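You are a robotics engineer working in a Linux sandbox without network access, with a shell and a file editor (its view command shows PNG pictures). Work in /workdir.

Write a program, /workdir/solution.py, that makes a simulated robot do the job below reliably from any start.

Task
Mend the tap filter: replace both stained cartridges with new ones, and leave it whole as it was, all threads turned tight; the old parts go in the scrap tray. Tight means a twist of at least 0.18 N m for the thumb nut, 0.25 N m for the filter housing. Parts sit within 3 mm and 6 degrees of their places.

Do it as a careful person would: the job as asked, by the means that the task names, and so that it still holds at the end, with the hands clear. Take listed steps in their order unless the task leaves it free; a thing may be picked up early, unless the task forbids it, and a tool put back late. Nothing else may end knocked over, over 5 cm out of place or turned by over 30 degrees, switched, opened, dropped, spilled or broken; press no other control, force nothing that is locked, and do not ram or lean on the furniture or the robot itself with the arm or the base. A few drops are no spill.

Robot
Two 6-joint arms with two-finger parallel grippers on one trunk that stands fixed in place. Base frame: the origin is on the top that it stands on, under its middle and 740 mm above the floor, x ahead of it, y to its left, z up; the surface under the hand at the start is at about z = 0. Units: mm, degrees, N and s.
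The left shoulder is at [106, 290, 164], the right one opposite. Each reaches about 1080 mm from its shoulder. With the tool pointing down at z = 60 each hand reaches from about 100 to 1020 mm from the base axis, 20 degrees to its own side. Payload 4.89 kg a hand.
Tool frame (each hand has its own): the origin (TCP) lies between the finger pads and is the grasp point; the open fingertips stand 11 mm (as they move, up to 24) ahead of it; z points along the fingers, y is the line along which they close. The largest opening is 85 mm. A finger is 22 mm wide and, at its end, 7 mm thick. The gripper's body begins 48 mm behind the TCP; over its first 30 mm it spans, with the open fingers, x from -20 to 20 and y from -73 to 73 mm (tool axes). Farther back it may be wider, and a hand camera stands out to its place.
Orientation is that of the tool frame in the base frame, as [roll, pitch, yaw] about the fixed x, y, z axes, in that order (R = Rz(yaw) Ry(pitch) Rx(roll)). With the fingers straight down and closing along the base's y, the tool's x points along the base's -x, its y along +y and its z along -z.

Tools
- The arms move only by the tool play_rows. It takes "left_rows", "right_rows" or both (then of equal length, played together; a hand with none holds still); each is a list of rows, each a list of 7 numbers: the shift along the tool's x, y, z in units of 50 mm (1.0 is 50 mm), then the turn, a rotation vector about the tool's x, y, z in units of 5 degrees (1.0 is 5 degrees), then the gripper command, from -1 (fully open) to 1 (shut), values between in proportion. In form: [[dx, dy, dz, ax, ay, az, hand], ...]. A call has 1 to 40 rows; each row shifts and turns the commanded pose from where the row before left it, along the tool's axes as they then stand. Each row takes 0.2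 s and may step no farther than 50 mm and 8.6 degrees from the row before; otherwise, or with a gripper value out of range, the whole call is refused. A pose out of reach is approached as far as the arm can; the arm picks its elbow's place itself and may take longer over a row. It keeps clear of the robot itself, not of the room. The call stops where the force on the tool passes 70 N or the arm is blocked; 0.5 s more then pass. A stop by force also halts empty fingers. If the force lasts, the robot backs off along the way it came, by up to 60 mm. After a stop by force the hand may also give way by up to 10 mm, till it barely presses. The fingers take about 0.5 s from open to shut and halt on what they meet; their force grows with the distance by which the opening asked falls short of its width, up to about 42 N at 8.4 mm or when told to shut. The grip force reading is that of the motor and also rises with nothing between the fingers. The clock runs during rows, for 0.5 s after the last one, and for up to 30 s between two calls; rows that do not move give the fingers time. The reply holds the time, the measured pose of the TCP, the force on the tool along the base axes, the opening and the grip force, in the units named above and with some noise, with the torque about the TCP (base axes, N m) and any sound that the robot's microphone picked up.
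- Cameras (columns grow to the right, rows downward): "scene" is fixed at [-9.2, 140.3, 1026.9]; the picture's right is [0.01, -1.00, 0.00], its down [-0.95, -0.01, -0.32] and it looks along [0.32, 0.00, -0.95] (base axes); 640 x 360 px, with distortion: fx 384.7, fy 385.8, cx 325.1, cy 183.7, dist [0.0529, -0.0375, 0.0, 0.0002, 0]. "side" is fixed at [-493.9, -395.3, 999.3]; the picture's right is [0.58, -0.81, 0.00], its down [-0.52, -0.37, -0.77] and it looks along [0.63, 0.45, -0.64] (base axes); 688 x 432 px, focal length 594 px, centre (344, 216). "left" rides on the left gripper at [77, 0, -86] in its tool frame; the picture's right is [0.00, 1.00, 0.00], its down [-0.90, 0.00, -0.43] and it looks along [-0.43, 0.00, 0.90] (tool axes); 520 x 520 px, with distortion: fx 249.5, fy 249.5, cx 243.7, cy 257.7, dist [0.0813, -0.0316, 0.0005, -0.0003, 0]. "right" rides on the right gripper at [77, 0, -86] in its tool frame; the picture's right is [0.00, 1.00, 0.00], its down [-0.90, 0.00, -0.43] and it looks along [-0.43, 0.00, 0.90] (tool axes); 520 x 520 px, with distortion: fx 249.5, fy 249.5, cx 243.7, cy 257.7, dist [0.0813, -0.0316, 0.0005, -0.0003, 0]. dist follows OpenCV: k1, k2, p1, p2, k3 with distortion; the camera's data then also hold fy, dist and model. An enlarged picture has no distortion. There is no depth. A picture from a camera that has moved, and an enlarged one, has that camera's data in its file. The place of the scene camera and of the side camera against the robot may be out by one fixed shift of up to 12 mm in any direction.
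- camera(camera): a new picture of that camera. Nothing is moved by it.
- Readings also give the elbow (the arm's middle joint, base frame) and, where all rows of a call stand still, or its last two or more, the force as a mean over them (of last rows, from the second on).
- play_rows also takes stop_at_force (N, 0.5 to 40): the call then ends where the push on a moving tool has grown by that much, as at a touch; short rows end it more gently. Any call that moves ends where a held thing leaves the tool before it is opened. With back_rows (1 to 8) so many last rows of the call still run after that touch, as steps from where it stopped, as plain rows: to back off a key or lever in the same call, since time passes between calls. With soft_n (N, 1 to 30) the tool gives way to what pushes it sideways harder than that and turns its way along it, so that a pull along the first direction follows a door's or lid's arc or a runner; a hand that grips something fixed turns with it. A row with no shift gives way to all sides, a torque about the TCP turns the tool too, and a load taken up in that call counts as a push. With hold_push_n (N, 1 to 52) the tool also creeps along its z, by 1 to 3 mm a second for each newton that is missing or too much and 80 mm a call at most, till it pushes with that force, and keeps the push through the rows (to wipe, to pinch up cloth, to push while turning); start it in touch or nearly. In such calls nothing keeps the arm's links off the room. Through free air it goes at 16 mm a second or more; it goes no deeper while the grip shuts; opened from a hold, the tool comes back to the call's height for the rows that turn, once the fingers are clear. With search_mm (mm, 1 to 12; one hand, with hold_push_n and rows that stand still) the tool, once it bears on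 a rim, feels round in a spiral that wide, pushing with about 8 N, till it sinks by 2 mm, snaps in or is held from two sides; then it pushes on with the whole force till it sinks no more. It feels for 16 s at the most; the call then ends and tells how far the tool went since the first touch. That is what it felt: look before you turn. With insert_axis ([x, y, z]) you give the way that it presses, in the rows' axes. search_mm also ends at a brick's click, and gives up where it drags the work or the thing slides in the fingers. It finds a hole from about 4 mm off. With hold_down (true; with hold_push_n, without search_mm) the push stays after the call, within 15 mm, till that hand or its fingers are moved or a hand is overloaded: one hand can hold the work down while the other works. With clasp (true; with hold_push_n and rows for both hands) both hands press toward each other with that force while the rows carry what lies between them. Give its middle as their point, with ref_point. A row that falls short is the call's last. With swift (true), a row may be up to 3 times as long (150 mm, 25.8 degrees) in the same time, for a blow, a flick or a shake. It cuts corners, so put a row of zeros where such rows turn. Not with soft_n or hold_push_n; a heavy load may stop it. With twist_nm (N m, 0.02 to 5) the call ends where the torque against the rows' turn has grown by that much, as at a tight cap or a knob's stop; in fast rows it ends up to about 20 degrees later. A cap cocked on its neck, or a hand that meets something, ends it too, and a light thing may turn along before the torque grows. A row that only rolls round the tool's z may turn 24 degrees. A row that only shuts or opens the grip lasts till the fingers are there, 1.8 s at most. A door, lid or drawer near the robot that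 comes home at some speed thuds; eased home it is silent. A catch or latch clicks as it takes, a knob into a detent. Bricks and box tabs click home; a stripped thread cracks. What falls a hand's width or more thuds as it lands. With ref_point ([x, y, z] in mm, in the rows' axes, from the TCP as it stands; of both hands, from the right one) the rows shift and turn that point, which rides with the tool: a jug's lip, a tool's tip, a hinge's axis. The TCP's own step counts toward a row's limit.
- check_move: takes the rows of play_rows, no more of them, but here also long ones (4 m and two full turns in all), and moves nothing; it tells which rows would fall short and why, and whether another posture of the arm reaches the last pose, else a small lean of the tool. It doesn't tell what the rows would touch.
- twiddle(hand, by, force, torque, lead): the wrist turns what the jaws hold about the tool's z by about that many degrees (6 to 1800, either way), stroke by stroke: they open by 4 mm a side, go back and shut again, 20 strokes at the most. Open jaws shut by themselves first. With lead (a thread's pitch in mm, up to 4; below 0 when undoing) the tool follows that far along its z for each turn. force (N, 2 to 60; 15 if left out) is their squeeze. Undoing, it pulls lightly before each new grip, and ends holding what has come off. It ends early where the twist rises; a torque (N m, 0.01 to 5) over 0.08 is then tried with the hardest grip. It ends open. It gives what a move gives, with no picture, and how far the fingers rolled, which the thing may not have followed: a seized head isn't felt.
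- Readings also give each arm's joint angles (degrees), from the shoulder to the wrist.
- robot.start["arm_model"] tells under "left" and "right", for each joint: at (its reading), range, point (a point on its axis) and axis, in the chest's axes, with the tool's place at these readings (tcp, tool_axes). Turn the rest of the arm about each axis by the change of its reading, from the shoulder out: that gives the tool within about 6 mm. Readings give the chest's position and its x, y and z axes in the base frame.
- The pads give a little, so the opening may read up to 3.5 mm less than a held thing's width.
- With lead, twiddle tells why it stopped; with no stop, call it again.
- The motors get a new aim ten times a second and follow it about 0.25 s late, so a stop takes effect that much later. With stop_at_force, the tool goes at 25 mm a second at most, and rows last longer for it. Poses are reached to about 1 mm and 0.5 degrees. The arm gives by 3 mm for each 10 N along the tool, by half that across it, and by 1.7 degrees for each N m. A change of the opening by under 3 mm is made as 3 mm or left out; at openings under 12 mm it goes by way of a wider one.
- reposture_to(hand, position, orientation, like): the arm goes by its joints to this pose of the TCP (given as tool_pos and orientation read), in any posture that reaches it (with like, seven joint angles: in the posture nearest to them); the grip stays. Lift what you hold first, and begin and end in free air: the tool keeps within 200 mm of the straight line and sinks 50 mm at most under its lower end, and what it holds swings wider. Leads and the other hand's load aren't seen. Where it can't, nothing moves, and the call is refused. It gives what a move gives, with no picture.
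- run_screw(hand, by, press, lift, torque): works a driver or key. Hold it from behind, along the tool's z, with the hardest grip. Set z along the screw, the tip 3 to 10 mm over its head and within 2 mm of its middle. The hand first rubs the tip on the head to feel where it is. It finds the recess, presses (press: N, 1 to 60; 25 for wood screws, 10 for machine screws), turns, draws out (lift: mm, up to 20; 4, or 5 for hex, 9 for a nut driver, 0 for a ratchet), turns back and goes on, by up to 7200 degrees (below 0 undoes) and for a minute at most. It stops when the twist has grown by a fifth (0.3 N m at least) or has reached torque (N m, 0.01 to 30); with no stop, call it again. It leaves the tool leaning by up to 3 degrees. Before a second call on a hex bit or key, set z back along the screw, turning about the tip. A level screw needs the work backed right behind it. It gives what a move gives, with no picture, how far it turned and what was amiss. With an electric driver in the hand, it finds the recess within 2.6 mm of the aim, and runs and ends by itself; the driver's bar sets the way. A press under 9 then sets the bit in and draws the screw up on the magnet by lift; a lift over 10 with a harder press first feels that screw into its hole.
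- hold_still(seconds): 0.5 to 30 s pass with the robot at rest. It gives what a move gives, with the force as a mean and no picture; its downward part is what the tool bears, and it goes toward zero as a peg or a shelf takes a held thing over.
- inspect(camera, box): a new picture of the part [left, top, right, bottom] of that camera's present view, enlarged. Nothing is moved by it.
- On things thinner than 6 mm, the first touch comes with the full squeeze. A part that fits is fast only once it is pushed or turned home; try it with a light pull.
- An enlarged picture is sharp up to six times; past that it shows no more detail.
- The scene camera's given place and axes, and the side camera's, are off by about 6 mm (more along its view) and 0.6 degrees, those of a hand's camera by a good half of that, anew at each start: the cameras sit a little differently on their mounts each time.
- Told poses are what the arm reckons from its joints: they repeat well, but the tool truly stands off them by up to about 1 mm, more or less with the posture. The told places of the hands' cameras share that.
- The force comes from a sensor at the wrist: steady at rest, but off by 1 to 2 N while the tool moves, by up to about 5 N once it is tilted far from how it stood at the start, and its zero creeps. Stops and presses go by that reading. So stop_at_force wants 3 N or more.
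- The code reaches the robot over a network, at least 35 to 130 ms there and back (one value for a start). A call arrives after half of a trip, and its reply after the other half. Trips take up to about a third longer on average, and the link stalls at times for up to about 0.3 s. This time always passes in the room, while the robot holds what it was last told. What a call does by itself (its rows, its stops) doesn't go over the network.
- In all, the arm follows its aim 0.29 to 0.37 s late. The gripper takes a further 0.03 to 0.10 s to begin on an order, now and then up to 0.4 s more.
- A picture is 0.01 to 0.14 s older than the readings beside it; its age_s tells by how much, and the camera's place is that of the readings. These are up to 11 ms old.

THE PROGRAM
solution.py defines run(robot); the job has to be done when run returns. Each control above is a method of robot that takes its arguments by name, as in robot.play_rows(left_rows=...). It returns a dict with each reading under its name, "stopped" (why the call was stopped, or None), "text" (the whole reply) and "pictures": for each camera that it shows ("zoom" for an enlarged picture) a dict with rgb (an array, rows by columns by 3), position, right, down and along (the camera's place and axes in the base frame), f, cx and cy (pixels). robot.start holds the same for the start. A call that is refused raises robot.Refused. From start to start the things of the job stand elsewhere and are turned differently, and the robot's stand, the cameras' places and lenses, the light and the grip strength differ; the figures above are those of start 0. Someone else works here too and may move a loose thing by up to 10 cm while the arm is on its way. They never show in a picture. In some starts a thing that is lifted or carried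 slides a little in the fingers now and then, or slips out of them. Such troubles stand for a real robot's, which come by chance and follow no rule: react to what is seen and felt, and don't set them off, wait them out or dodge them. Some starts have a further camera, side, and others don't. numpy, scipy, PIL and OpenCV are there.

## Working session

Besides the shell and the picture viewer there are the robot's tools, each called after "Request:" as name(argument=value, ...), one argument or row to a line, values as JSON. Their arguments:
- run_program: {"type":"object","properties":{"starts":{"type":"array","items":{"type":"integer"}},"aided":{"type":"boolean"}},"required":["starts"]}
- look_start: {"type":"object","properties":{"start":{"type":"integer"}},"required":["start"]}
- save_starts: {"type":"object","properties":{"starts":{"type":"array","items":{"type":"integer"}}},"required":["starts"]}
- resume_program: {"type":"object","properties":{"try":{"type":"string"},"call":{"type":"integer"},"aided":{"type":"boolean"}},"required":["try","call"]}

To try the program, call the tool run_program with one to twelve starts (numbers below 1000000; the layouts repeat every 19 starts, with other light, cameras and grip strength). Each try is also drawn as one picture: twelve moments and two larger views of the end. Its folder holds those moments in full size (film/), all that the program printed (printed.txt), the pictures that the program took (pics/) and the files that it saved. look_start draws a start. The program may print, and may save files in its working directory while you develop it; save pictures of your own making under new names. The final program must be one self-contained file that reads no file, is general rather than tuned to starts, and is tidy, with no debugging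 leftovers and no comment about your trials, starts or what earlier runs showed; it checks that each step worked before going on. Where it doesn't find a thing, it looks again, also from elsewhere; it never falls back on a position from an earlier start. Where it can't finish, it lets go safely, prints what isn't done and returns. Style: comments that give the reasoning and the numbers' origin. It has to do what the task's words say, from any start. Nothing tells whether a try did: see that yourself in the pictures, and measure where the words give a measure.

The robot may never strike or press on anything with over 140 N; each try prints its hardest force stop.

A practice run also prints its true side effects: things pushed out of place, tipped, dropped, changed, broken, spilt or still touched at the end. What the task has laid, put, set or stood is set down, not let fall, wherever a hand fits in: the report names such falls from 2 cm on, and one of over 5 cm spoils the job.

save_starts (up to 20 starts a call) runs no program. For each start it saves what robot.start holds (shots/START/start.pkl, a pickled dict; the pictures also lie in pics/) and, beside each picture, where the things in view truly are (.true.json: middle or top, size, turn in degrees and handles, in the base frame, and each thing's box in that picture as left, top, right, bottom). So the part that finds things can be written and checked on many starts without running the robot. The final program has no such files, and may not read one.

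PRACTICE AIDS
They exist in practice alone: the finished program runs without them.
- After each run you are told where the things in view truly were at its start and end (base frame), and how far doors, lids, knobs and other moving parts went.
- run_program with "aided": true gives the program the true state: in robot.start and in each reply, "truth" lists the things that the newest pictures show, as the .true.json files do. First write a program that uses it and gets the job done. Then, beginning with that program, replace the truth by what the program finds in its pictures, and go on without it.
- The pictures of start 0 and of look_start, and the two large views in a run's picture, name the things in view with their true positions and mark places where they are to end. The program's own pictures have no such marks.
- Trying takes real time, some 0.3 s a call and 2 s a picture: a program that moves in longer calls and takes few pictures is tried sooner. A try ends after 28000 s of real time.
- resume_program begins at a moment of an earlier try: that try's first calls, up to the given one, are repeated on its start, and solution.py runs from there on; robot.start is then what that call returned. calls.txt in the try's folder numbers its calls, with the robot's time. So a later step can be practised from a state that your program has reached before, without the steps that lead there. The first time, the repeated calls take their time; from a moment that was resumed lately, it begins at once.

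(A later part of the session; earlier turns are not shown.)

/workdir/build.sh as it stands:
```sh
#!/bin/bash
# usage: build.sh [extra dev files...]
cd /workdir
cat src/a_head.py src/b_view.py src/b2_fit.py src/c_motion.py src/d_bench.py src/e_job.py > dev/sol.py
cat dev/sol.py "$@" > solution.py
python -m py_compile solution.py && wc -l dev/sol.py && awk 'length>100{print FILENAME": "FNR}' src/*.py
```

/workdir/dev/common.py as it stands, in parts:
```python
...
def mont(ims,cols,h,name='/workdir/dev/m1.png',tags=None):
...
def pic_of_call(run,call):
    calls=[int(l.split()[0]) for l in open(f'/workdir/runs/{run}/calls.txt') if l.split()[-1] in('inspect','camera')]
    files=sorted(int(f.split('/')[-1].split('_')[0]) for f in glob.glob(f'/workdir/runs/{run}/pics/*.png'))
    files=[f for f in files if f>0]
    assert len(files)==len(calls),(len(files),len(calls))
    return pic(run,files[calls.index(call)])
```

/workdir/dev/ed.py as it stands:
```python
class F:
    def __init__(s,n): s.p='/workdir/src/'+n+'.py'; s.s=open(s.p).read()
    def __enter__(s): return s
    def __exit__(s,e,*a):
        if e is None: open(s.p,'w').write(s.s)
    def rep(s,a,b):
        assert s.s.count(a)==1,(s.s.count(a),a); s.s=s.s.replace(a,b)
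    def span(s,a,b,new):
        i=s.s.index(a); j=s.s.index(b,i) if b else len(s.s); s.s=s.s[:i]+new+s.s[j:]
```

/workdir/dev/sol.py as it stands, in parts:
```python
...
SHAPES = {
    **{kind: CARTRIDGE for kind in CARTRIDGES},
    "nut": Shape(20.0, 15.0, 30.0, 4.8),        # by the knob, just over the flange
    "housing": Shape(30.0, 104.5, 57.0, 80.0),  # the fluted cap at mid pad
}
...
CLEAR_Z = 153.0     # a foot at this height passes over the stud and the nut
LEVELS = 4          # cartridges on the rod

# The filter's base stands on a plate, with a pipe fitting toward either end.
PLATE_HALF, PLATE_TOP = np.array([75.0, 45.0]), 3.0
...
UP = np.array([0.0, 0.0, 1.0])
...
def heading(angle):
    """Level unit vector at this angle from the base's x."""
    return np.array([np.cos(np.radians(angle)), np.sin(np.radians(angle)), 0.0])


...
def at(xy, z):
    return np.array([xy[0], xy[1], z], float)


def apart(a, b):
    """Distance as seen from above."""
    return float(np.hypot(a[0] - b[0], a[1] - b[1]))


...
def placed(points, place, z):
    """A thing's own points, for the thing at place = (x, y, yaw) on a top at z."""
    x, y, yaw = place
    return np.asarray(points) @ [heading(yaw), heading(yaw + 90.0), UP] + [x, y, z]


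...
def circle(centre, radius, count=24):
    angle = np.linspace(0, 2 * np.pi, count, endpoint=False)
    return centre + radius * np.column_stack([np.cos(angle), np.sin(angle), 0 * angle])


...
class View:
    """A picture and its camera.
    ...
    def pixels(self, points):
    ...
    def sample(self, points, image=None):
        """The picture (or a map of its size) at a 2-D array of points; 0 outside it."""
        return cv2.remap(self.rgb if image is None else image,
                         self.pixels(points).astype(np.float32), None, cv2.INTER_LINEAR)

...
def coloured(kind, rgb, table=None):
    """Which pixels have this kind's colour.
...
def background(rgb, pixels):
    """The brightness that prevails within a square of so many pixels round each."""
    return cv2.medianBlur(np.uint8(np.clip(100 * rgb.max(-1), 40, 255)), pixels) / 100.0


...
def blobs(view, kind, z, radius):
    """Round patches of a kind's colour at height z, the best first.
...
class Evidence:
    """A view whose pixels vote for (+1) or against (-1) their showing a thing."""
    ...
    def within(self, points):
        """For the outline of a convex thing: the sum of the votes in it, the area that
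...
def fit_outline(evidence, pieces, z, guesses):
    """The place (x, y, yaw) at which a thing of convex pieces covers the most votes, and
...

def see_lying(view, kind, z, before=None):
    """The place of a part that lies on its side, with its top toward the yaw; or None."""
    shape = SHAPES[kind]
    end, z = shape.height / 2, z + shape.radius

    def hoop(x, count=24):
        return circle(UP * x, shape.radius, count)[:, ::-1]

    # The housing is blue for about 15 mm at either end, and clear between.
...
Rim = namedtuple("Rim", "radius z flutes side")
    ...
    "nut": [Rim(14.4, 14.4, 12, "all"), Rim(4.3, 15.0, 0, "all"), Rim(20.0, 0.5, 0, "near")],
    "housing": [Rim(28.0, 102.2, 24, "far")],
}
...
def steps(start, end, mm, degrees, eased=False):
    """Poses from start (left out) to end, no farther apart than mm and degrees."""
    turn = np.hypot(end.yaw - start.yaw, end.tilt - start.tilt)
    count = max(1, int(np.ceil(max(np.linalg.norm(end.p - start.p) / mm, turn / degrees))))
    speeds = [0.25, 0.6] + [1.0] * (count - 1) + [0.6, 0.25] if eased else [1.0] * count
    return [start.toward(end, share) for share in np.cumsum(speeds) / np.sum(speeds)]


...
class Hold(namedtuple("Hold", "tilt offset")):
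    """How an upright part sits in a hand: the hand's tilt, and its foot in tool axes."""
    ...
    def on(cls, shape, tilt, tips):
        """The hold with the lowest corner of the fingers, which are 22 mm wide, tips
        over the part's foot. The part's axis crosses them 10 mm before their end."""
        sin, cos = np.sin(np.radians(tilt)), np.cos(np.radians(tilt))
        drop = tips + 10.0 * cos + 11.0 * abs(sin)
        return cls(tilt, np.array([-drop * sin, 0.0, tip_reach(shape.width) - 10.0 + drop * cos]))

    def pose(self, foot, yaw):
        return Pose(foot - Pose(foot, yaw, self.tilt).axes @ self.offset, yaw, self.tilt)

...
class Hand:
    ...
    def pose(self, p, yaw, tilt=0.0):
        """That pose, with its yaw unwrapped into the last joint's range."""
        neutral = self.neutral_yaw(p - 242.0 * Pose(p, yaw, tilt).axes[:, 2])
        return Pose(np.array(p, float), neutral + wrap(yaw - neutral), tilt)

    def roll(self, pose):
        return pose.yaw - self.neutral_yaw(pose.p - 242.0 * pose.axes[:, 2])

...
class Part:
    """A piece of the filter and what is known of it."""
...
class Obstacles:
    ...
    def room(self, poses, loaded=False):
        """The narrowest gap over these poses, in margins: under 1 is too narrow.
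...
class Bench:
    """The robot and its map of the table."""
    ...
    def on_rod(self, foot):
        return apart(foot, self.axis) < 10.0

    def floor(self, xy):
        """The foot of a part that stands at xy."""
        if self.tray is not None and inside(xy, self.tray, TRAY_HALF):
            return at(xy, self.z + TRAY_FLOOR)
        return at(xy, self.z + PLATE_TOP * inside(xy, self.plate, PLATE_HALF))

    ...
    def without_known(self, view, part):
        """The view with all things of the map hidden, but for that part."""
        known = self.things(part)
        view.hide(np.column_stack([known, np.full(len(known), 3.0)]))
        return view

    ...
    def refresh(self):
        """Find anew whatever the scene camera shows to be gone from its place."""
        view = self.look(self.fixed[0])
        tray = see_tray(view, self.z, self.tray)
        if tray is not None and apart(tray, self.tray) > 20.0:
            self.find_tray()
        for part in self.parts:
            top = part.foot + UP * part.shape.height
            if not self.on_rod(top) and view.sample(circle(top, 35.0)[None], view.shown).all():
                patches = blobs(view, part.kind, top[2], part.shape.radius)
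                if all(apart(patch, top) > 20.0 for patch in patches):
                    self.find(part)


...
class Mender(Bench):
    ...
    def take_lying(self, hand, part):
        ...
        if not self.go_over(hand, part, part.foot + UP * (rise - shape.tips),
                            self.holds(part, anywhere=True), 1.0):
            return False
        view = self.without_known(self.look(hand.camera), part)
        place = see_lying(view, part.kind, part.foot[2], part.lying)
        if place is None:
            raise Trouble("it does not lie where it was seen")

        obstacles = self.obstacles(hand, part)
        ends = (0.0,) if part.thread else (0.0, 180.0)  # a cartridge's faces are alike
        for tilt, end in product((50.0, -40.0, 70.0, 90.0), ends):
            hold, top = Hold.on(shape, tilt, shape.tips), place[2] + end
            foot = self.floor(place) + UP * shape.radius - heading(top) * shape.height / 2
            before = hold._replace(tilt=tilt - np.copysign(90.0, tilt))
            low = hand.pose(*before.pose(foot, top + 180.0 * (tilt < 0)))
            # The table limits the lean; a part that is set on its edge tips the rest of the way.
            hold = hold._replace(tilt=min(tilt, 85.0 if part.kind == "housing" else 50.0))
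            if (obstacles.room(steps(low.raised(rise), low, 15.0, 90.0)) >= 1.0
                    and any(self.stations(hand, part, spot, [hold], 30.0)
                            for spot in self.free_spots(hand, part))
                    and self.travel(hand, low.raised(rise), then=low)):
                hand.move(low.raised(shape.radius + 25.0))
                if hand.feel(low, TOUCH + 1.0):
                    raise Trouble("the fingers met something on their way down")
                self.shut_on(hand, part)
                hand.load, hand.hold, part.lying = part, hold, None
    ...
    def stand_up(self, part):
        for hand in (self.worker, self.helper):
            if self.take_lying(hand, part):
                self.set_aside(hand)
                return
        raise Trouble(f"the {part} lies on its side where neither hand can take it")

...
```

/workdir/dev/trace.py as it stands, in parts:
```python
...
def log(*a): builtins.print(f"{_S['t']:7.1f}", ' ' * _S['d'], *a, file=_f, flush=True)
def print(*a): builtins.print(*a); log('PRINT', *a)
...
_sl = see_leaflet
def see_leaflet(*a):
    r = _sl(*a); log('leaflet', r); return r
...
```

Request:
run_program(
  starts=[1,7,9,12],
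  aided=true,
)

```text
start 1: the program ran to its end; ended at 896 s after 971 calls; force stops 0; side effects: none; picture: runs/019_start1/film.png
truly, at the start (base frame, mm): bowl seal middle [314.0, 100.0, 37.0], turned -98.0 degrees; sediment cartridge middle [111.0, -89.0, 8.0], turned 46.0 degrees; carbon cartridge middle [314.0, 100.0, 75.0], turned -98.0 degrees; sediment cartridge middle [219.0, 170.0, 8.0], turned 42.0 degrees; resin cartridge middle [314.0, 100.0, 109.0], turned -98.0 degrees; filter housing middle [314.0, 100.0, 91.0], turned -98.0 degrees; stained cartridge middle [314.0, 100.0, 58.0], turned -98.0 degrees; stained cartridge middle [314.0, 100.0, 92.0], turned -98.0 degrees; scrap top [292.0, -127.0, 3.0], turned -95.0 degrees; leaflet middle [594.0, -5.0, 132.0], turned -108.0 degrees; scrap tray middle [292.0, -127.0, 13.0], turned -95.0 degrees
truly, at the end (base frame, mm): bowl seal middle [314.0, 100.0, 37.0], turned -98.0 degrees; sediment cartridge middle [111.0, -89.0, 8.0], turned 46.0 degrees; carbon cartridge middle [314.0, 100.0, 75.0], turned -98.0 degrees; sediment cartridge middle [219.0, 170.0, 8.0], turned 42.0 degrees; resin cartridge middle [314.0, 100.0, 109.0], turned -98.0 degrees; thumb nut middle [314.0, 100.0, 125.0], turned -98.0 degrees; filter housing middle [427.0, 234.0, 28.0], turned -5.0 degrees; stained cartridge middle [314.0, 100.0, 58.0], turned -98.0 degrees; stained cartridge middle [314.0, 100.0, 92.0], turned -98.0 degrees; scrap top [292.0, -127.0, 3.0], turned -95.0 degrees; leaflet middle [594.0, -5.0, 132.0], turned -108.0 degrees; scrap tray middle [292.0, -127.0, 13.0], turned -95.0 degrees
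laid housing [424.5 233.8  -0.5] 265.6717920765866
Trouble with the housing: it is not where it was last seen
Trouble with the housing: it is not where it was last seen
Trouble with the housing: it is not where it was last seen
Trouble with the housing: it is not where it was last seen
Trouble with the housing: it is not where it was last seen
Trouble with the housing: it is not where it was last seen
Trouble with the housing: it is not where it was last seen
Trouble with the housing: it is not where it was last seen
Stopped: gave up on the housing. Not done: open the filter; take the stained cartridges out; stack the cartridges; tighten the nut; tighten the housing; see the old cartridges lie in the tray.

start 7: the program ran to its end; ended at 1131 s after 1156 calls; force stops 0; side effects: none; picture: runs/019_start7/film.png
truly, at the start (base frame, mm): bowl seal middle [321.0, 85.0, 36.0], turned -99.0 degrees; sediment cartridge middle [91.0, 59.0, 6.0], turned 8.0 degrees; carbon cartridge middle [321.0, 85.0, 73.0], turned -99.0 degrees; sediment cartridge middle [212.0, 162.0, 6.0], turned -87.0 degrees; resin cartridge middle [321.0, 85.0, 107.0], turned -99.0 degrees; filter housing middle [321.0, 85.0, 90.0], turned -99.0 degrees; stained cartridge middle [321.0, 85.0, 56.0], turned -99.0 degrees; stained cartridge middle [321.0, 85.0, 90.0], turned -99.0 degrees; scrap top [343.0, -107.0, 2.0], turned -77.0 degrees; leaflet middle [645.0, 116.0, 130.0], turned -115.0 degrees; scrap tray middle [343.0, -107.0, 12.0], turned -77.0 degrees
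truly, at the end (base frame, mm): bowl seal middle [321.0, 85.0, 36.0], turned -99.0 degrees; sediment cartridge middle [217.0, 82.0, 18.0], turned 14.0 degrees; carbon cartridge middle [321.0, 85.0, 73.0], turned -99.0 degrees; sediment cartridge middle [212.0, 162.0, 6.0], turned -87.0 degrees; resin cartridge middle [321.0, 85.0, 107.0], turned -99.0 degrees; thumb nut middle [321.0, 85.0, 123.0], turned -99.0 degrees; filter housing middle [167.0, -132.0, 50.0], turned 82.0 degrees; stained cartridge middle [321.0, 85.0, 56.0], turned -99.0 degrees; stained cartridge middle [321.0, 85.0, 90.0], turned -99.0 degrees; scrap top [343.0, -107.0, 2.0], turned -77.0 degrees; scrap tray middle [343.0, -107.0, 12.0], turned -77.0 degrees; leaflet middle [645.0, 116.0, 130.0], turned -115.0 degrees
laid housing [ 166.1 -132.7   -2.4] 304.0576729908985
now housing [ 167.  -131.8   -2.4]
laid new cartridge [192.8  75.9  -2.4] 283.73460909280067
Trouble with the new cartridge: it does not lie where it was seen
Trouble with the new cartridge: it does not lie where it was seen
Trouble with the new cartridge: it does not lie where it was seen
Trouble with the new cartridge: it does not lie where it was seen
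Trouble with the new cartridge: it does not lie where it was seen
Trouble with the new cartridge: it does not lie where it was seen
Trouble with the new cartridge: it does not lie where it was seen
Trouble with the new cartridge: it does not lie where it was seen
Stopped: gave up on the new cartridge. Not done: open the filter; take the stained cartridges out; stack the cartridges; tighten the nut; tighten the housing; see the old cartridges lie in the tray.

start 9: the program ran to its end; ended at 558 s after 575 calls; force stops 0; side effects: none; picture: runs/019_start9/film.png
truly, at the start (base frame, mm): bowl seal middle [350.0, 158.0, 37.0], turned -90.0 degrees; sediment cartridge middle [176.0, -105.0, 7.0], turned 156.0 degrees; carbon cartridge middle [350.0, 158.0, 74.0], turned -90.0 degrees; sediment cartridge middle [216.0, 116.0, 7.0], turned -136.0 degrees; resin cartridge middle [350.0, 158.0, 108.0], turned -90.0 degrees; filter housing middle [350.0, 158.0, 91.0], turned -90.0 degrees; stained cartridge middle [350.0, 158.0, 57.0], turned -90.0 degrees; stained cartridge middle [350.0, 158.0, 91.0], turned -90.0 degrees; scrap top [396.0, -63.0, 3.0], turned 153.0 degrees; leaflet middle [671.0, 219.0, 131.0], turned -83.0 degrees; scrap tray middle [396.0, -63.0, 13.0], turned 153.0 degrees
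truly, at the end (base frame, mm): bowl seal middle [350.0, 158.0, 37.0], turned -90.0 degrees; sediment cartridge middle [176.0, -105.0, 7.0], turned 156.0 degrees; carbon cartridge middle [350.0, 158.0, 74.0], turned -90.0 degrees; sediment cartridge middle [216.0, 116.0, 7.0], turned -136.0 degrees; resin cartridge middle [350.0, 158.0, 108.0], turned -90.0 degrees; thumb nut middle [350.0, 158.0, 124.0], turned -90.0 degrees; filter housing middle [471.0, 82.0, 27.0], turned 37.0 degrees; stained cartridge middle [350.0, 158.0, 57.0], turned -90.0 degrees; stained cartridge middle [350.0, 158.0, 91.0], turned -90.0 degrees; scrap top [396.0, -63.0, 3.0], turned 153.0 degrees; leaflet middle [671.0, 219.0, 131.0], turned -83.0 degrees; scrap tray middle [396.0, -63.0, 13.0], turned 153.0 degrees
laid housing [470.   80.   -2.1] 306.4236558847724
Trouble with the housing: it is not where it was last seen
Trouble with the housing: it is not where it was last seen
Trouble with the housing: it is not where it was last seen
Trouble with the housing: it is not where it was last seen
Trouble with the housing: it is not where it was last seen
Trouble with the housing: it is not where it was last seen
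Trouble with the housing: it is not where it was last seen
Trouble with the housing: it is not where it was last seen
Stopped: gave up on the housing. Not done: open the filter; take the stained cartridges out; stack the cartridges; tighten the nut; tighten the housing; see the old cartridges lie in the tray.

start 12: the program ran to its end; ended at 551 s after 426 calls; force stops 0; side effects: none; picture: runs/019_start12/film.png
truly, at the start (base frame, mm): bowl seal middle [252.0, 172.0, 33.0], turned -76.0 degrees; sediment cartridge middle [145.0, 112.0, 3.0], turned 50.0 degrees; carbon cartridge middle [252.0, 172.0, 70.0], turned -76.0 degrees; sediment cartridge middle [317.0, 52.0, 3.0], turned -19.0 degrees; resin cartridge middle [252.0, 172.0, 104.0], turned -76.0 degrees; filter housing middle [252.0, 172.0, 87.0], turned -76.0 degrees; stained cartridge middle [252.0, 172.0, 53.0], turned -76.0 degrees; stained cartridge middle [252.0, 172.0, 87.0], turned -76.0 degrees; scrap top [158.0, -130.0, -1.0], turned 150.0 degrees; leaflet middle [525.0, 361.0, 127.0], turned -89.0 degrees; scrap tray middle [158.0, -130.0, 9.0], turned 150.0 degrees
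truly, at the end (base frame, mm): bowl seal middle [252.0, 172.0, 33.0], turned -76.0 degrees; sediment cartridge middle [145.0, 112.0, 3.0], turned 50.0 degrees; carbon cartridge middle [252.0, 172.0, 70.0], turned -76.0 degrees; sediment cartridge middle [229.0, 43.0, 3.0], turned 45.0 degrees; resin cartridge middle [252.0, 172.0, 104.0], turned -76.0 degrees; thumb nut middle [252.0, 172.0, 120.0], turned -76.0 degrees; filter housing middle [453.0, 27.0, 47.0], turned 82.0 degrees; stained cartridge middle [252.0, 172.0, 53.0], turned -76.0 degrees; stained cartridge middle [252.0, 172.0, 87.0], turned -76.0 degrees; scrap top [158.0, -130.0, -1.0], turned 150.0 degrees; scrap tray middle [158.0, -130.0, 9.0], turned 150.0 degrees; leaflet middle [525.0, 361.0, 127.0], turned -89.0 degrees
laid housing [450.4  26.5  -5.2] 364.6081277674575
Trouble with the housing: it is not where it was last seen
Trouble with the housing: it is not where it was last seen
now housing [452.3  26.8  -5.2]
laid new cartridge [229.7  43.7  -5.2] 293.08095844339607
Trouble with the new cartridge: stopped in row 9 (right hand): the held thing left the tool; the commanded pose is now the measured one
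now new cartridge [229.2  43.4  -5.2]
The filter is mended, and the old cartridges lie in the tray.
```

```bash
cd /workdir/dev && cat > t32.py <<'E'
import sol
from sol import *
from common import *
np.set_printoptions(precision=2,suppress=True,linewidth=200)
import sys
ims=[];tags=[]
for r,kind,t0,ax,c,other in (('019_start1','housing',200,(314,100,-.5),(427,234),None),('019_start9','housing',190,(350,158,-2),(471,82),None),('019_start7','new',480,(321,85,-2.4),(217,82),(212,162))):
    F=pickle.load(open(f'../runs/{r}/fits.pkl','rb'))
    calls=[int(l.split()[0]) for l in open(f'../runs/{r}/calls.txt') if l.split()[-1]=='camera' and float(l.split()[1])>t0]
    res=[]; n=0
    for k in calls[:26]:
        p=pic_of_call(r,k)
        near=min(F,key=lambda f:np.linalg.norm(f['position']-p['position']))
        v=View(p,np.zeros(6),near['grey'])
        b=Bench.__new__(Bench); b.axis=np.array(ax,float); b.parts=[] if other is None else [Part('new',at(other,ax[2]),0)]; b.plate=b.tray=b.leaflet=None; b.without_known(v,None)
        U=v.pixels(np.vstack([circle(at(c,ax[2]+z),70) for z in (0,60)])); lo=np.int_(U.min(0)); hi=np.int_(U.max(0))
        if (lo<-20).any() or (hi>np.array(p['rgb'].shape[1::-1])+20).any(): continue
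        x=see_lying(v,kind,ax[2]); res.append(f"{k}{p['name'][:2]}{None if x is None else np.r_[x[:2]-c,x[2]%360].round()}")
        if x is None and n<8:
            lo=np.maximum(lo,0); im=p['rgb']*(0.5+0.5*v.shown[...,None]); own=coloured(kind,v.rgb,background(v.rgb,121)); im[own&(np.indices(own.shape).sum(0)%3==0)]=(255,0,0)
            ims.append(im[lo[1]:hi[1],lo[0]:hi[0]]); tags.append(k); n+=1
    print(' '.join(res))
mont(ims,8,195,tags=tags)
E
python t32.py; grep -B8 -A3 "left the tool" ../runs/019_start12/out.txt | cut -c1-160 | head -14
```

```text
151ri[ -1.   5. 265.] 158ri[  0.   6. 266.] 165ri[  4.  -1. 266.] 171ri[ -4.  -0. 266.] 177ri[ -5.   0. 267.] 182riNone 188riNone 194ri[ -2.   6. 266.] 200ri[  4.   0. 266.] 207ri[ -5.  -1. 266.] 217riNone 226sc[-21.  13. 264.] 230siNone 234riNone 236sc[-22.  13. 265.] 237riNone 246riNone 249sc[-22.  13. 265.] 253siNone 259riNone 266ri[ -3.  -1. 266.] 271ri[ -1.   5. 265.] 277ri[  0.   6. 266.] 284ri[  3.  -1. 265.]
145ri[  1.   0. 305.] 147sc[ 15.   6. 306.] 150si[  5.   7. 307.] 156ri[  3.   1. 306.] 161ri[ -2.  -0. 308.] 167ri[ -2.   3. 306.] 174ri[ -1.   4. 306.] 181ri[  3.   0. 126.] 186ri[ -3.  -1. 307.] 193ri[ -5.  -3. 304.] 199ri[  1.  -2. 306.] 215ri[  0.   2. 304.] 221ri[ -6.  -2. 305.] 231riNone 243sc[ 15.   6. 306.] 247si[  5.   7. 307.] 251ri[  2.  -3. 308.] 255sc[ 15.   6. 306.] 256ri[  2.  -3. 307.] 259sc[ 15.   6. 306.] 263si[  5.   7. 307.]
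428riNone 435ri[ -2.  -1. 105.] 442riNone 448ri[-193.  -85.    4.] 455riNone 462riNone 467ri[ -0.   2. 104.] 471ri[ -2.  -1. 108.] 480ri[-257.    8.   67.] 484riNone 489scNone 491siNone 500scNone 504riNone 508riNone 509scNone 510siNone 515ri[-271.  -22.   17.] 521riNone 527riNone 532riNone 538riNone 544ri[ -2.  -1. 104.]
  486.5   measure right new [545.  152.5  -5.2] -> None d=[2.  9.5 0. ] q=0.12 face=1.00 ways=2 held=False call=390 
  486.5   measure left new [332.5 657.5  -5.2] -> None  
  486.5   measure left new [335.  -40.   -5.2] -> None  
  486.5  stand_up  new cartridge
  497.8   travel  right ([231.5  45.1 188. ] y195 t0) -> True  
  503.4   travel  right ([239.9  27.8 195.2] y293 t-40) -> True  
  508.6   feel right ([239.9  27.8  25.2] y293 t-40) 5.00 -> False  [240.2  27.7  25.2]
  512.7   set_aside  right
  515.3     STOP play_rows stopped in row 9 (right hand): the held thing left the tool; the commanded pose is now the measured one
  515.3     HEARD heard: thud
  515.3  PRINT Trouble with the new cartridge: stopped in row 9 (right hand): the held thing left the tool; the commanded pose is now the measured one
  515.3  let_go 
  517.8  find  new cartridge
  517.8   measure right new [210.   50.   -5.2] -> [209.4  51.7  -5.2] d=[-0.6  1.7  0. ] q=0.99 face=1.00 ways=2 held=False call=407 
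```

View /workdir/dev/m1.png

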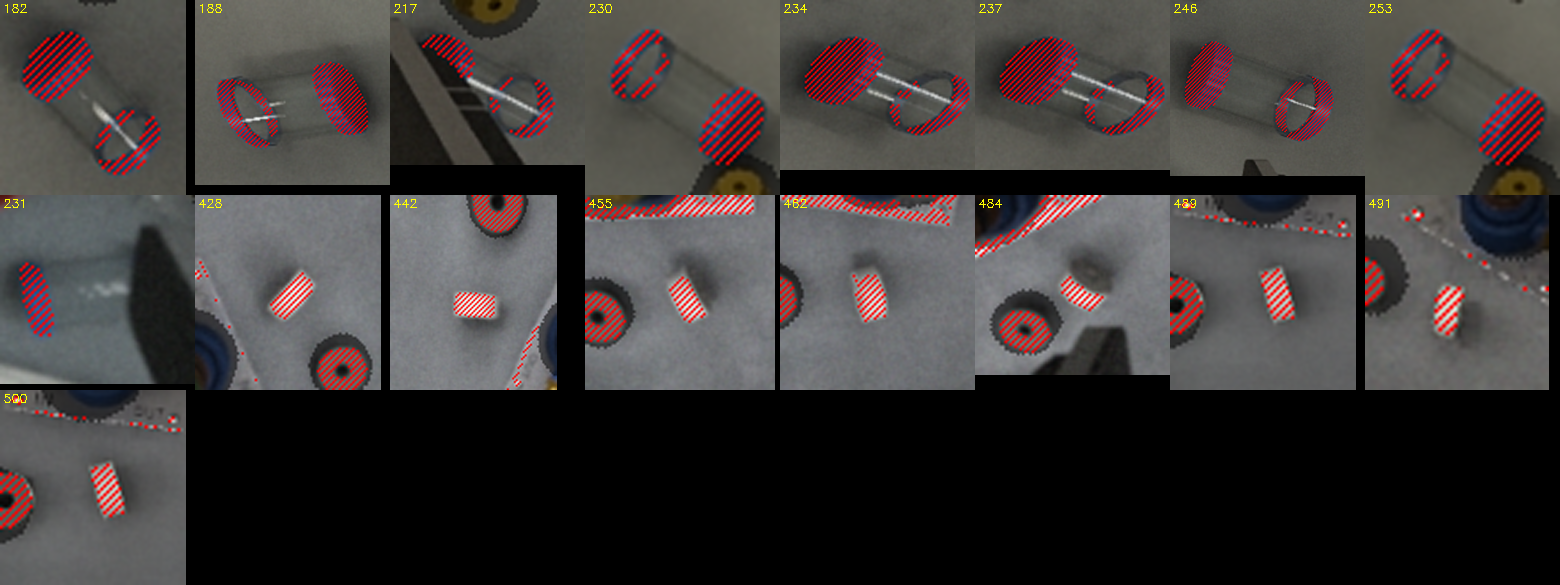

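```bash
cd /workdir/dev && python - <<'E'
from ed import F
with F('b_view') as f:
    f.span('def see_lying(','def see_leaflet(','''def see_lying(view, kind, z, near=None):
    """The place of a part that lies on its side, with its top toward the yaw; or None."""
    shape = SHAPES[kind]
    end, z = shape.height / 2, z + shape.radius
    own = coloured(kind, view.rgb, background(view.rgb, 121))
    evidence = Evidence(view, np.where(own, 1.0, -0.5))  # holes and shade lack the colour

    def hoop(x, count=24):
        return circle(UP * x, shape.radius, count)[:, ::-1]

    def fits(points):  # a larger outline gains on a larger thing, but loses on the part
        won, _, area = evidence.within(points)
        return won > 0.3 * area + max(evidence.within(1.6 * points - 0.6 * points.mean(0))[0], 0.0)

    def fluting(points):
        sight = view.position - points.mean(0)
        facing = (points - points.mean(0)) @ sight / np.linalg.norm(sight) > shape.radius / 2
        tone = np.log(view.sample(points[None])[0, :, 2] + 0.2)
        return abs(np.fft.fft(facing * (tone - np.roll(tone, 5)))[CAP_FLUTES])

    # The housing is blue for about 15 mm at either end, and clear between.
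    bands = [(-end, 15.0 - end), (end - 15.0, end)] if kind == "housing" else [(-end, end)]
    pieces = [np.vstack([hoop(x) for x in band]) for band in bands]
    for patch in blobs(view, kind, z, 0.7 * shape.radius)[:4]:
        if near is not None and apart(patch, near) > shape.height + 15.0:
            continue
        guesses = [(*(patch - np.mean(bands[-1]) * heading(yaw))[:2], yaw)
                   for yaw in range(0, 360, 20)]
        place, _ = fit_outline([evidence], pieces, z, guesses)
        if all(fits(placed(piece, place, z)) for piece in pieces):
            foot, top = (fluting(placed(hoop(x, 240), place, z)) for x in (7.0 - end, end - 7.0))
            return place + [0.0, 0.0, 180.0 * (foot > top)]  # only a cap is fluted
    return None


''')
with F('a_head') as f:
    f.rep('''LEVELS = 4          # cartridges on the rod
''','''LEVELS = 4          # cartridges on the rod
CAP_FLUTES = 24
''')
with F('b2_fit') as f: f.rep('Rim(28.0, 102.2, 24, "far")','Rim(28.0, 102.2, CAP_FLUTES, "far")')
with F('d_bench') as f:
    f.rep('''            if not self.on_rod(top) and view.sample(circle(top, 35.0)[None], view.shown).all():
''','''            in_view = view.sample(circle(top, 35.0)[None], view.shown).all()
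            if in_view and part.lying is None and not self.on_rod(top):
''')
with F('e_job') as f:
    f.span('''        obstacles = self.obstacles(hand, part)
        ends =''','''            if (obstacles.room(steps(low''','''        # The hand's tilt at which it would be upright, and the end taken for its top. Near
        # the table the hand can lean by most only; from there the part tips over by itself.
        if part.kind == "housing":
            grips, most = product((50.0, -40.0, 70.0, 90.0), [place[2]]), 85.0
        else:
            grips, most = product((90.0, 70.0), [place[2], place[2] + 180.0]), 50.0
        obstacles = self.obstacles(hand, part)
        for tilt, top in grips:
            hold = Hold.on(shape, tilt, shape.tips)._replace(tilt=min(tilt, most))
            foot = self.floor(place) + UP * shape.radius - heading(top) * shape.height / 2
            before = hold._replace(tilt=tilt - np.copysign(90.0, tilt))
            low = hand.pose(*before.pose(foot, top + 180.0 * (tilt < 0)))
''')
E
cd .. && ./build.sh dev/trace.py dev/x_topple.py && cd dev && python t32.py | tail -1
```

```text
1654 dev/sol.py
428ri[-202.  620.  341.] 435ri[ -2.  -1. 285.] 442ri[ -3.  -1. 104.] 448ri[-193.  -85.  184.] 455riNone 462ri[ -3.   2. 105.] 467ri[ -0.   2. 104.] 471ri[ -2.  -1. 108.] 480ri[-257.    8.   67.] 484riNone 489sc[  2.  -6. 105.] 491siNone 500sc[  2.  -6. 105.] 504riNone 508riNone 509scNone 510siNone 515ri[-271.  -23.   11.] 521ri[ -1.  -0. 284.] 527riNone 532ri[ -7.   1. 104.] 538ri[-203.  621.  351.] 544ri[ -2.  -1. 104.]
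```

Request:
run_program(
  starts=[2,7,9,12],
  aided=true,
)

```text
start 2: the program ran to its end; ended at 692 s after 620 calls; force stops 0; side effects: none; picture: runs/020_start2/film.png
truly, at the start (base frame, mm): bowl seal middle [226.0, 141.0, 34.0], turned -78.0 degrees; sediment cartridge middle [134.0, 105.0, 4.0], turned -165.0 degrees; carbon cartridge middle [226.0, 141.0, 71.0], turned -78.0 degrees; sediment cartridge middle [180.0, -20.0, 4.0], turned 147.0 degrees; resin cartridge middle [226.0, 141.0, 105.0], turned -78.0 degrees; thumb nut middle [226.0, 141.0, 121.0], turned -78.0 degrees; filter housing middle [226.0, 141.0, 88.0], turned -78.0 degrees; stained cartridge middle [226.0, 141.0, 54.0], turned -78.0 degrees; stained cartridge middle [226.0, 141.0, 88.0], turned -78.0 degrees; scrap top [326.0, -154.0, 0.0], turned -88.0 degrees; leaflet middle [545.0, 83.0, 128.0], turned -83.0 degrees; scrap tray middle [326.0, -154.0, 10.0], turned -88.0 degrees
truly, at the end (base frame, mm): bowl seal middle [226.0, 141.0, 34.0], turned -78.0 degrees; sediment cartridge middle [313.0, 47.0, 4.0], turned 109.0 degrees; carbon cartridge middle [226.0, 141.0, 71.0], turned -78.0 degrees; sediment cartridge middle [180.0, -20.0, 4.0], turned 147.0 degrees; resin cartridge middle [226.0, 141.0, 105.0], turned -78.0 degrees; thumb nut middle [226.0, 141.0, 121.0], turned -78.0 degrees; filter housing middle [317.0, 251.0, 48.0], turned 100.0 degrees; stained cartridge middle [226.0, 141.0, 54.0], turned -78.0 degrees; stained cartridge middle [226.0, 141.0, 88.0], turned -78.0 degrees; scrap top [326.0, -154.0, 0.0], turned -88.0 degrees; leaflet middle [545.0, 83.0, 128.0], turned -83.0 degrees; scrap tray middle [326.0,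 -154.0, 10.0], turned -88.0 degrees
laid housing [317.9 250.8  -4.1] 285.22515273067256
Trouble with the housing: it is not where it was last seen
Trouble with the housing: it is not where it was last seen
now housing [317.8 250.8  -4.1]
laid new cartridge [313.3  46.9  -4.1] 315.1969847254999
now new cartridge [313.5  46.8  -4.1]
The filter is mended, and the old cartridges lie in the tray.

start 7: the program ran to its end; ended at 523 s after 428 calls; force stops 0; side effects: none; picture: runs/020_start7/film.png
truly, at the start (base frame, mm): bowl seal middle [321.0, 85.0, 36.0], turned -99.0 degrees; sediment cartridge middle [91.0, 59.0, 6.0], turned 8.0 degrees; carbon cartridge middle [321.0, 85.0, 73.0], turned -99.0 degrees; sediment cartridge middle [212.0, 162.0, 6.0], turned -87.0 degrees; resin cartridge middle [321.0, 85.0, 107.0], turned -99.0 degrees; filter housing middle [321.0, 85.0, 90.0], turned -99.0 degrees; stained cartridge middle [321.0, 85.0, 56.0], turned -99.0 degrees; stained cartridge middle [321.0, 85.0, 90.0], turned -99.0 degrees; scrap top [343.0, -107.0, 2.0], turned -77.0 degrees; leaflet middle [645.0, 116.0, 130.0], turned -115.0 degrees; scrap tray middle [343.0, -107.0, 12.0], turned -77.0 degrees
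truly, at the end (base frame, mm): bowl seal middle [321.0, 85.0, 36.0], turned -99.0 degrees; sediment cartridge middle [192.0, 76.0, 6.0], turned 43.0 degrees; carbon cartridge middle [321.0, 85.0, 73.0], turned -99.0 degrees; sediment cartridge middle [212.0, 162.0, 6.0], turned -87.0 degrees; resin cartridge middle [321.0, 85.0, 107.0], turned -99.0 degrees; thumb nut middle [321.0, 85.0, 123.0], turned -99.0 degrees; filter housing middle [166.0, -133.0, 50.0], turned 70.0 degrees; stained cartridge middle [321.0, 85.0, 56.0], turned -99.0 degrees; stained cartridge middle [321.0, 85.0, 90.0], turned -99.0 degrees; scrap top [343.0, -107.0, 2.0], turned -77.0 degrees; scrap tray middle [343.0, -107.0, 12.0], turned -77.0 degrees; leaflet middle [645.0, 116.0, 130.0], turned -115.0 degrees
laid housing [ 166.1 -132.7   -2.7] 304.0586323495618
now housing [ 165.6 -132.8   -2.7]
laid new cartridge [192.8  75.9  -2.7] 284.2844290499546
now new cartridge [192.3  76.2  -2.7]
The filter is mended, and the old cartridges lie in the tray.

start 9: the program ran to its end; ended at 692 s after 550 calls; force stops 0; side effects: none; picture: runs/020_start9/film.png
truly, at the start (base frame, mm): bowl seal middle [350.0, 158.0, 37.0], turned -90.0 degrees; sediment cartridge middle [176.0, -105.0, 7.0], turned 156.0 degrees; carbon cartridge middle [350.0, 158.0, 74.0], turned -90.0 degrees; sediment cartridge middle [216.0, 116.0, 7.0], turned -136.0 degrees; resin cartridge middle [350.0, 158.0, 108.0], turned -90.0 degrees; filter housing middle [350.0, 158.0, 91.0], turned -90.0 degrees; stained cartridge middle [350.0, 158.0, 57.0], turned -90.0 degrees; stained cartridge middle [350.0, 158.0, 91.0], turned -90.0 degrees; scrap top [396.0, -63.0, 3.0],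 turned 153.0 degrees; leaflet middle [671.0, 219.0, 131.0], turned -83.0 degrees; scrap tray middle [396.0, -63.0, 13.0], turned 153.0 degrees
truly, at the end (base frame, mm): bowl seal middle [350.0, 158.0, 37.0], turned -90.0 degrees; sediment cartridge middle [310.0, 280.0, 7.0], turned -22.0 degrees; carbon cartridge middle [350.0, 158.0, 74.0], turned -90.0 degrees; sediment cartridge middle [216.0, 116.0, 7.0], turned -136.0 degrees; resin cartridge middle [350.0, 158.0, 108.0], turned -90.0 degrees; thumb nut middle [350.0, 158.0, 124.0], turned -90.0 degrees; filter housing middle [471.0, 80.0, 51.0], turned 4.0 degrees; stained cartridge middle [350.0, 158.0, 57.0], turned -90.0 degrees; stained cartridge middle [350.0, 158.0, 91.0], turned -90.0 degrees; scrap top [396.0, -63.0, 3.0], turned 153.0 degrees; leaflet middle [671.0, 219.0, 131.0], turned -83.0 degrees; scrap tray middle [396.0, -63.0, 13.0], turned 153.0 degrees
Trouble with the housing: stopped in row 16 (right hand): the held thing left the tool; the commanded pose is now the measured one
laid housing [470.   80.   -2.1] 306.4001745330138
Trouble with the housing: it is not where it was last seen
Trouble with the housing: it is not where it was last seen
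now housing [470.6  79.5  -2.1]
laid new cartridge [310.  280.   -2.1] 375.8547203150788
Trouble with the new cartridge: the fingers shut to 44.7 mm, which is not its width
now new cartridge [309.9 279.8  -2.1]
The filter is mended, and the old cartridges lie in the tray.

start 12: the program ran to its end; ended at 154 s after 104 calls; force stops 0; side effects: none; picture: runs/020_start12/film.png
truly, at the start (base frame, mm): bowl seal middle [252.0, 172.0, 33.0], turned -76.0 degrees; sediment cartridge middle [145.0, 112.0, 3.0], turned 50.0 degrees; carbon cartridge middle [252.0, 172.0, 70.0], turned -76.0 degrees; sediment cartridge middle [317.0, 52.0, 3.0], turned -19.0 degrees; resin cartridge middle [252.0, 172.0, 104.0], turned -76.0 degrees; filter housing middle [252.0, 172.0, 87.0], turned -76.0 degrees; stained cartridge middle [252.0, 172.0, 53.0], turned -76.0 degrees; stained cartridge middle [252.0, 172.0, 87.0], turned -76.0 degrees; scrap top [158.0, -130.0, -1.0], turned 150.0 degrees; leaflet middle [525.0, 361.0, 127.0], turned -89.0 degrees; scrap tray middle [158.0, -130.0, 9.0], turned 150.0 degrees
truly, at the end (base frame, mm): bowl seal middle [252.0, 172.0, 33.0], turned -76.0 degrees; sediment cartridge middle [145.0, 112.0, 3.0], turned 50.0 degrees; carbon cartridge middle [252.0, 172.0, 70.0], turned -76.0 degrees; sediment cartridge middle [317.0, 52.0, 3.0], turned -19.0 degrees; resin cartridge middle [252.0, 172.0, 104.0], turned -76.0 degrees; thumb nut middle [252.0, 172.0, 120.0], turned -76.0 degrees; filter housing middle [451.0, 26.0, 47.0], turned 99.0 degrees; stained cartridge middle [252.0, 172.0, 53.0], turned -76.0 degrees; stained cartridge middle [252.0, 172.0, 87.0], turned -76.0 degrees; scrap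 top [158.0, -130.0, -1.0], turned 150.0 degrees; leaflet middle [525.0, 361.0, 127.0], turned -89.0 degrees; scrap tray middle [158.0, -130.0, 9.0], turned 150.0 degrees
Stopped: stopped in row 9 (right hand): the held thing left the tool; the commanded pose is now the measured one. Not done: open the filter; take the stained cartridges out; stack the cartridges; tighten the nut; tighten the housing; see the old cartridges lie in the tray.
```

```bash
cd /workdir/runs && for r in 020_start9 020_start12; do grep -B4 -A7 -m1 "STOP.*left the tool" $r/out.txt | sed -E 's/ +/ /g' | cut -c1-150; echo; done; grep -B3 -A8 -m1 "STOP.*left the tool" 016_start19/out.txt | sed -E 's/ +/ /g' | cut -c1-150; grep -B4 -A6 "44.7 mm" 020_start9/out.txt | sed -E 's/ +/ /g' | cut -c1-150; ls 020_start12
```

```text
 66.3 roll_range right -> [66.42,396.42] 
 108.0 feel right ([349.5 157.9 149.6] y396 t0) 7.00 6.00 -> False [349.4 157.8 149.5]
 113.0 feel right ([349.5 157.9 250.6] y396 t0) 12.00 -> False [349.8 158.3 250.1]
 113.0 set_aside right
 117.1 STOP play_rows stopped in row 16 (right hand): the held thing left the tool; the commanded pose is now the measured one
 117.1 PRINT Trouble with the housing: stopped in row 16 (right hand): the held thing left the tool; the commanded pose is now the measured one
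 117.1 let_go 
 122.3 feel right ([471.4 83.1 195.9] y376 t0) 20.00 -> False [471.6 81. 193.3]
 123.5 find housing
 123.5 measure right housing [349.5 157.9 43.9] -> None d=[-2. -6.5 0. ] q=0.10 face=0.00 ways=2 held=False call=85 
 123.5 measure right housing [467.5 75. -2.1] -> [464.6 75.3 -2.1] d=[-2.9 0.3 0. ] q=0.91 face=1.00 ways=2 held=False call=86 
 123.5 tray [395.8 -61.2 -27.7]

 139.1 travel right ([442.3 24.9 155.2] y375 t50) -> True 
 139.1 measure right housing [449.4 26.8 -5.4] -> [450.1 27. -5.4] d=[0.7 0.2 0. ] q=1.00 face=1.00 ways=2 held=False call=95 
 144.2 feel right ([442.9 25.1 95.7] y375 t50) 5.00 -> False [442.9 25.4 95.7]
 144.2 measure right housing [450.1 27. -5.4] -> [450. 26.5 -5.4] d=[-0. -0.4 0. ] q=1.00 face=1.00 ways=2 held=True call=98 
 151.8 STOP play_rows stopped in row 9 (right hand): the held thing left the tool; the commanded pose is now the measured one
 151.8 PRINT Stopped: stopped in row 9 (right hand): the held thing left the tool; the commanded pose is now the measured one. Not done: open the filt
 151.8 let_go 
 154.2 END cpu 6.454114821

 215.5 feel right ([218.6 101.6 152.1] y404 t0) 7.00 6.00 -> False [219. 101.8 152.3]
 217.1 feel right ([218.6 101.6 173.9] y404 t0) 12.00 -> False [218.6 101.4 174.4]
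 217.1 set_aside right
 220.8 STOP play_rows stopped in row 16 (right hand): the held thing left the tool; the commanded pose is now the measured one
 220.8 PRINT Trouble with the nut: stopped in row 16 (right hand): the held thing left the tool; the commanded pose is now the measured one
 220.8 let_go 
 228.1 feel right ([346.8 91.1 190.7] y384 t0) 20.00 -> False [346.7 90.6 191.6]
 229.1 find nut
 229.1 measure right nut [218.6 101.6 118.2] -> None d=[-6.7 6.9 0. ] q=0.21 face=0.00 ways=2 held=False call=140 
 229.1 measure right nut [352.5 75. -7.3] -> [349.4 72.9 -7.3] d=[-3.1 -2.1 0. ] q=0.76 face=1.00 ways=2 held=False call=141 
 229.1 tray [310.5 -91.7 62.2]
 229.1 remove nut
 496.4 stand_up new cartridge
 512.6 travel right ([312. 291.4 191.1] y195 t0) -> True 
 519.6 travel right ([316. 287.7 201.1] y360 t0) -> True 
 524.8 feel right ([316. 287.7 31.1] y360 t0) 5.00 -> False [316.1 288.1 31. ]
 526.8 PRINT Trouble with the new cartridge: the fingers shut to 44.7 mm, which is not its width
 526.8 let_go 
 535.5 feel right ([316. 287.7 195.9] y360 t0) 20.00 -> False [315.9 287.9 195.7]
 536.6 find new cartridge
 536.6 measure right new [ 45. 632.5 -2.1] -> None 
 536.6 measure right new [ -12.5 -140. -2.1] -> None 
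 536.6 measure right new [-10. 307.5 -2.1] -> None d=[-8. -6.4 0. ] q=0.16 face=0.90 ways=2 held=False call=423 
calls.txt
film
film.png
fits.pkl
out.txt
pics
printed.txt
solution.py
```

```bash
cd /workdir/dev && python - <<'E'
from ed import F
with F('e_job') as f:
    f.span('''        # The hand's tilt at which it would be upright''','''            foot = self.floor(place) + UP''','''        # A grip is the hand's tilt at which the part would be upright, and the end taken for
        # its top. Where the table limits the tilt, the part tips the rest of the way itself.
        if part.kind == "housing":
            grips, most = product((50.0, -40.0, 70.0, -70.0, 90.0, -85.0), [place[2]]), 85.0
        else:
            grips, most = product((90.0, 70.0), [place[2], place[2] + 180.0]), 50.0
        obstacles = self.obstacles(hand, part)
        for tilt, top in grips:
            hold = Hold.on(shape, tilt, shape.tips)._replace(tilt=np.clip(tilt, -72.0, most))
''')
E
cd .. && ./build.sh dev/trace.py && cd dev && time python t25.py | sed 's/ her hand can take it//g'
```

```text
1654 dev/sol.pymultiprocessing.pool.RemoteTraceback: 
"""
Traceback (most recent call last):
  File "/workdir/dev/t25.py", line 15, in job
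    try: M.stand_up(p); h=M.worker if M.worker.hold else M.helper; out.append(f'{h.name[0]}{h.hold.tilt:.0f}')
         ~~~~~~~~~~^^^
  File "/workdir/dev/sol.py", line 1407, in stand_up
    if self.take_lying(hand, part):
       ~~~~~~~~~~~~~~~^^^^^^^^^^^^
  File "/workdir/dev/sol.py", line 1375, in take_lying
    view = self.without_known(self.look(hand.camera), part)
  File "/workdir/dev/sol.py", line 1081, in without_known
    view.hide(np.column_stack([known, np.full(len(known), 3.0)]))
    ^^^^^^^^^
AttributeError: 'NoneType' object has no attribute 'hide'
"""

The above exception was the direct cause of the following exception:

Traceback (most recent call last):
  File "/workdir/dev/t25.py", line 23, in <module>
    for r in p.imap(job,range(19)): print(r)
             ~~~~~~^^^^^^^^^^^^^^^
AttributeError: 'NoneType' object has no attribute 'hide'

real	0m59.632s
user	1m57.422s
sys	0m0.519s
```

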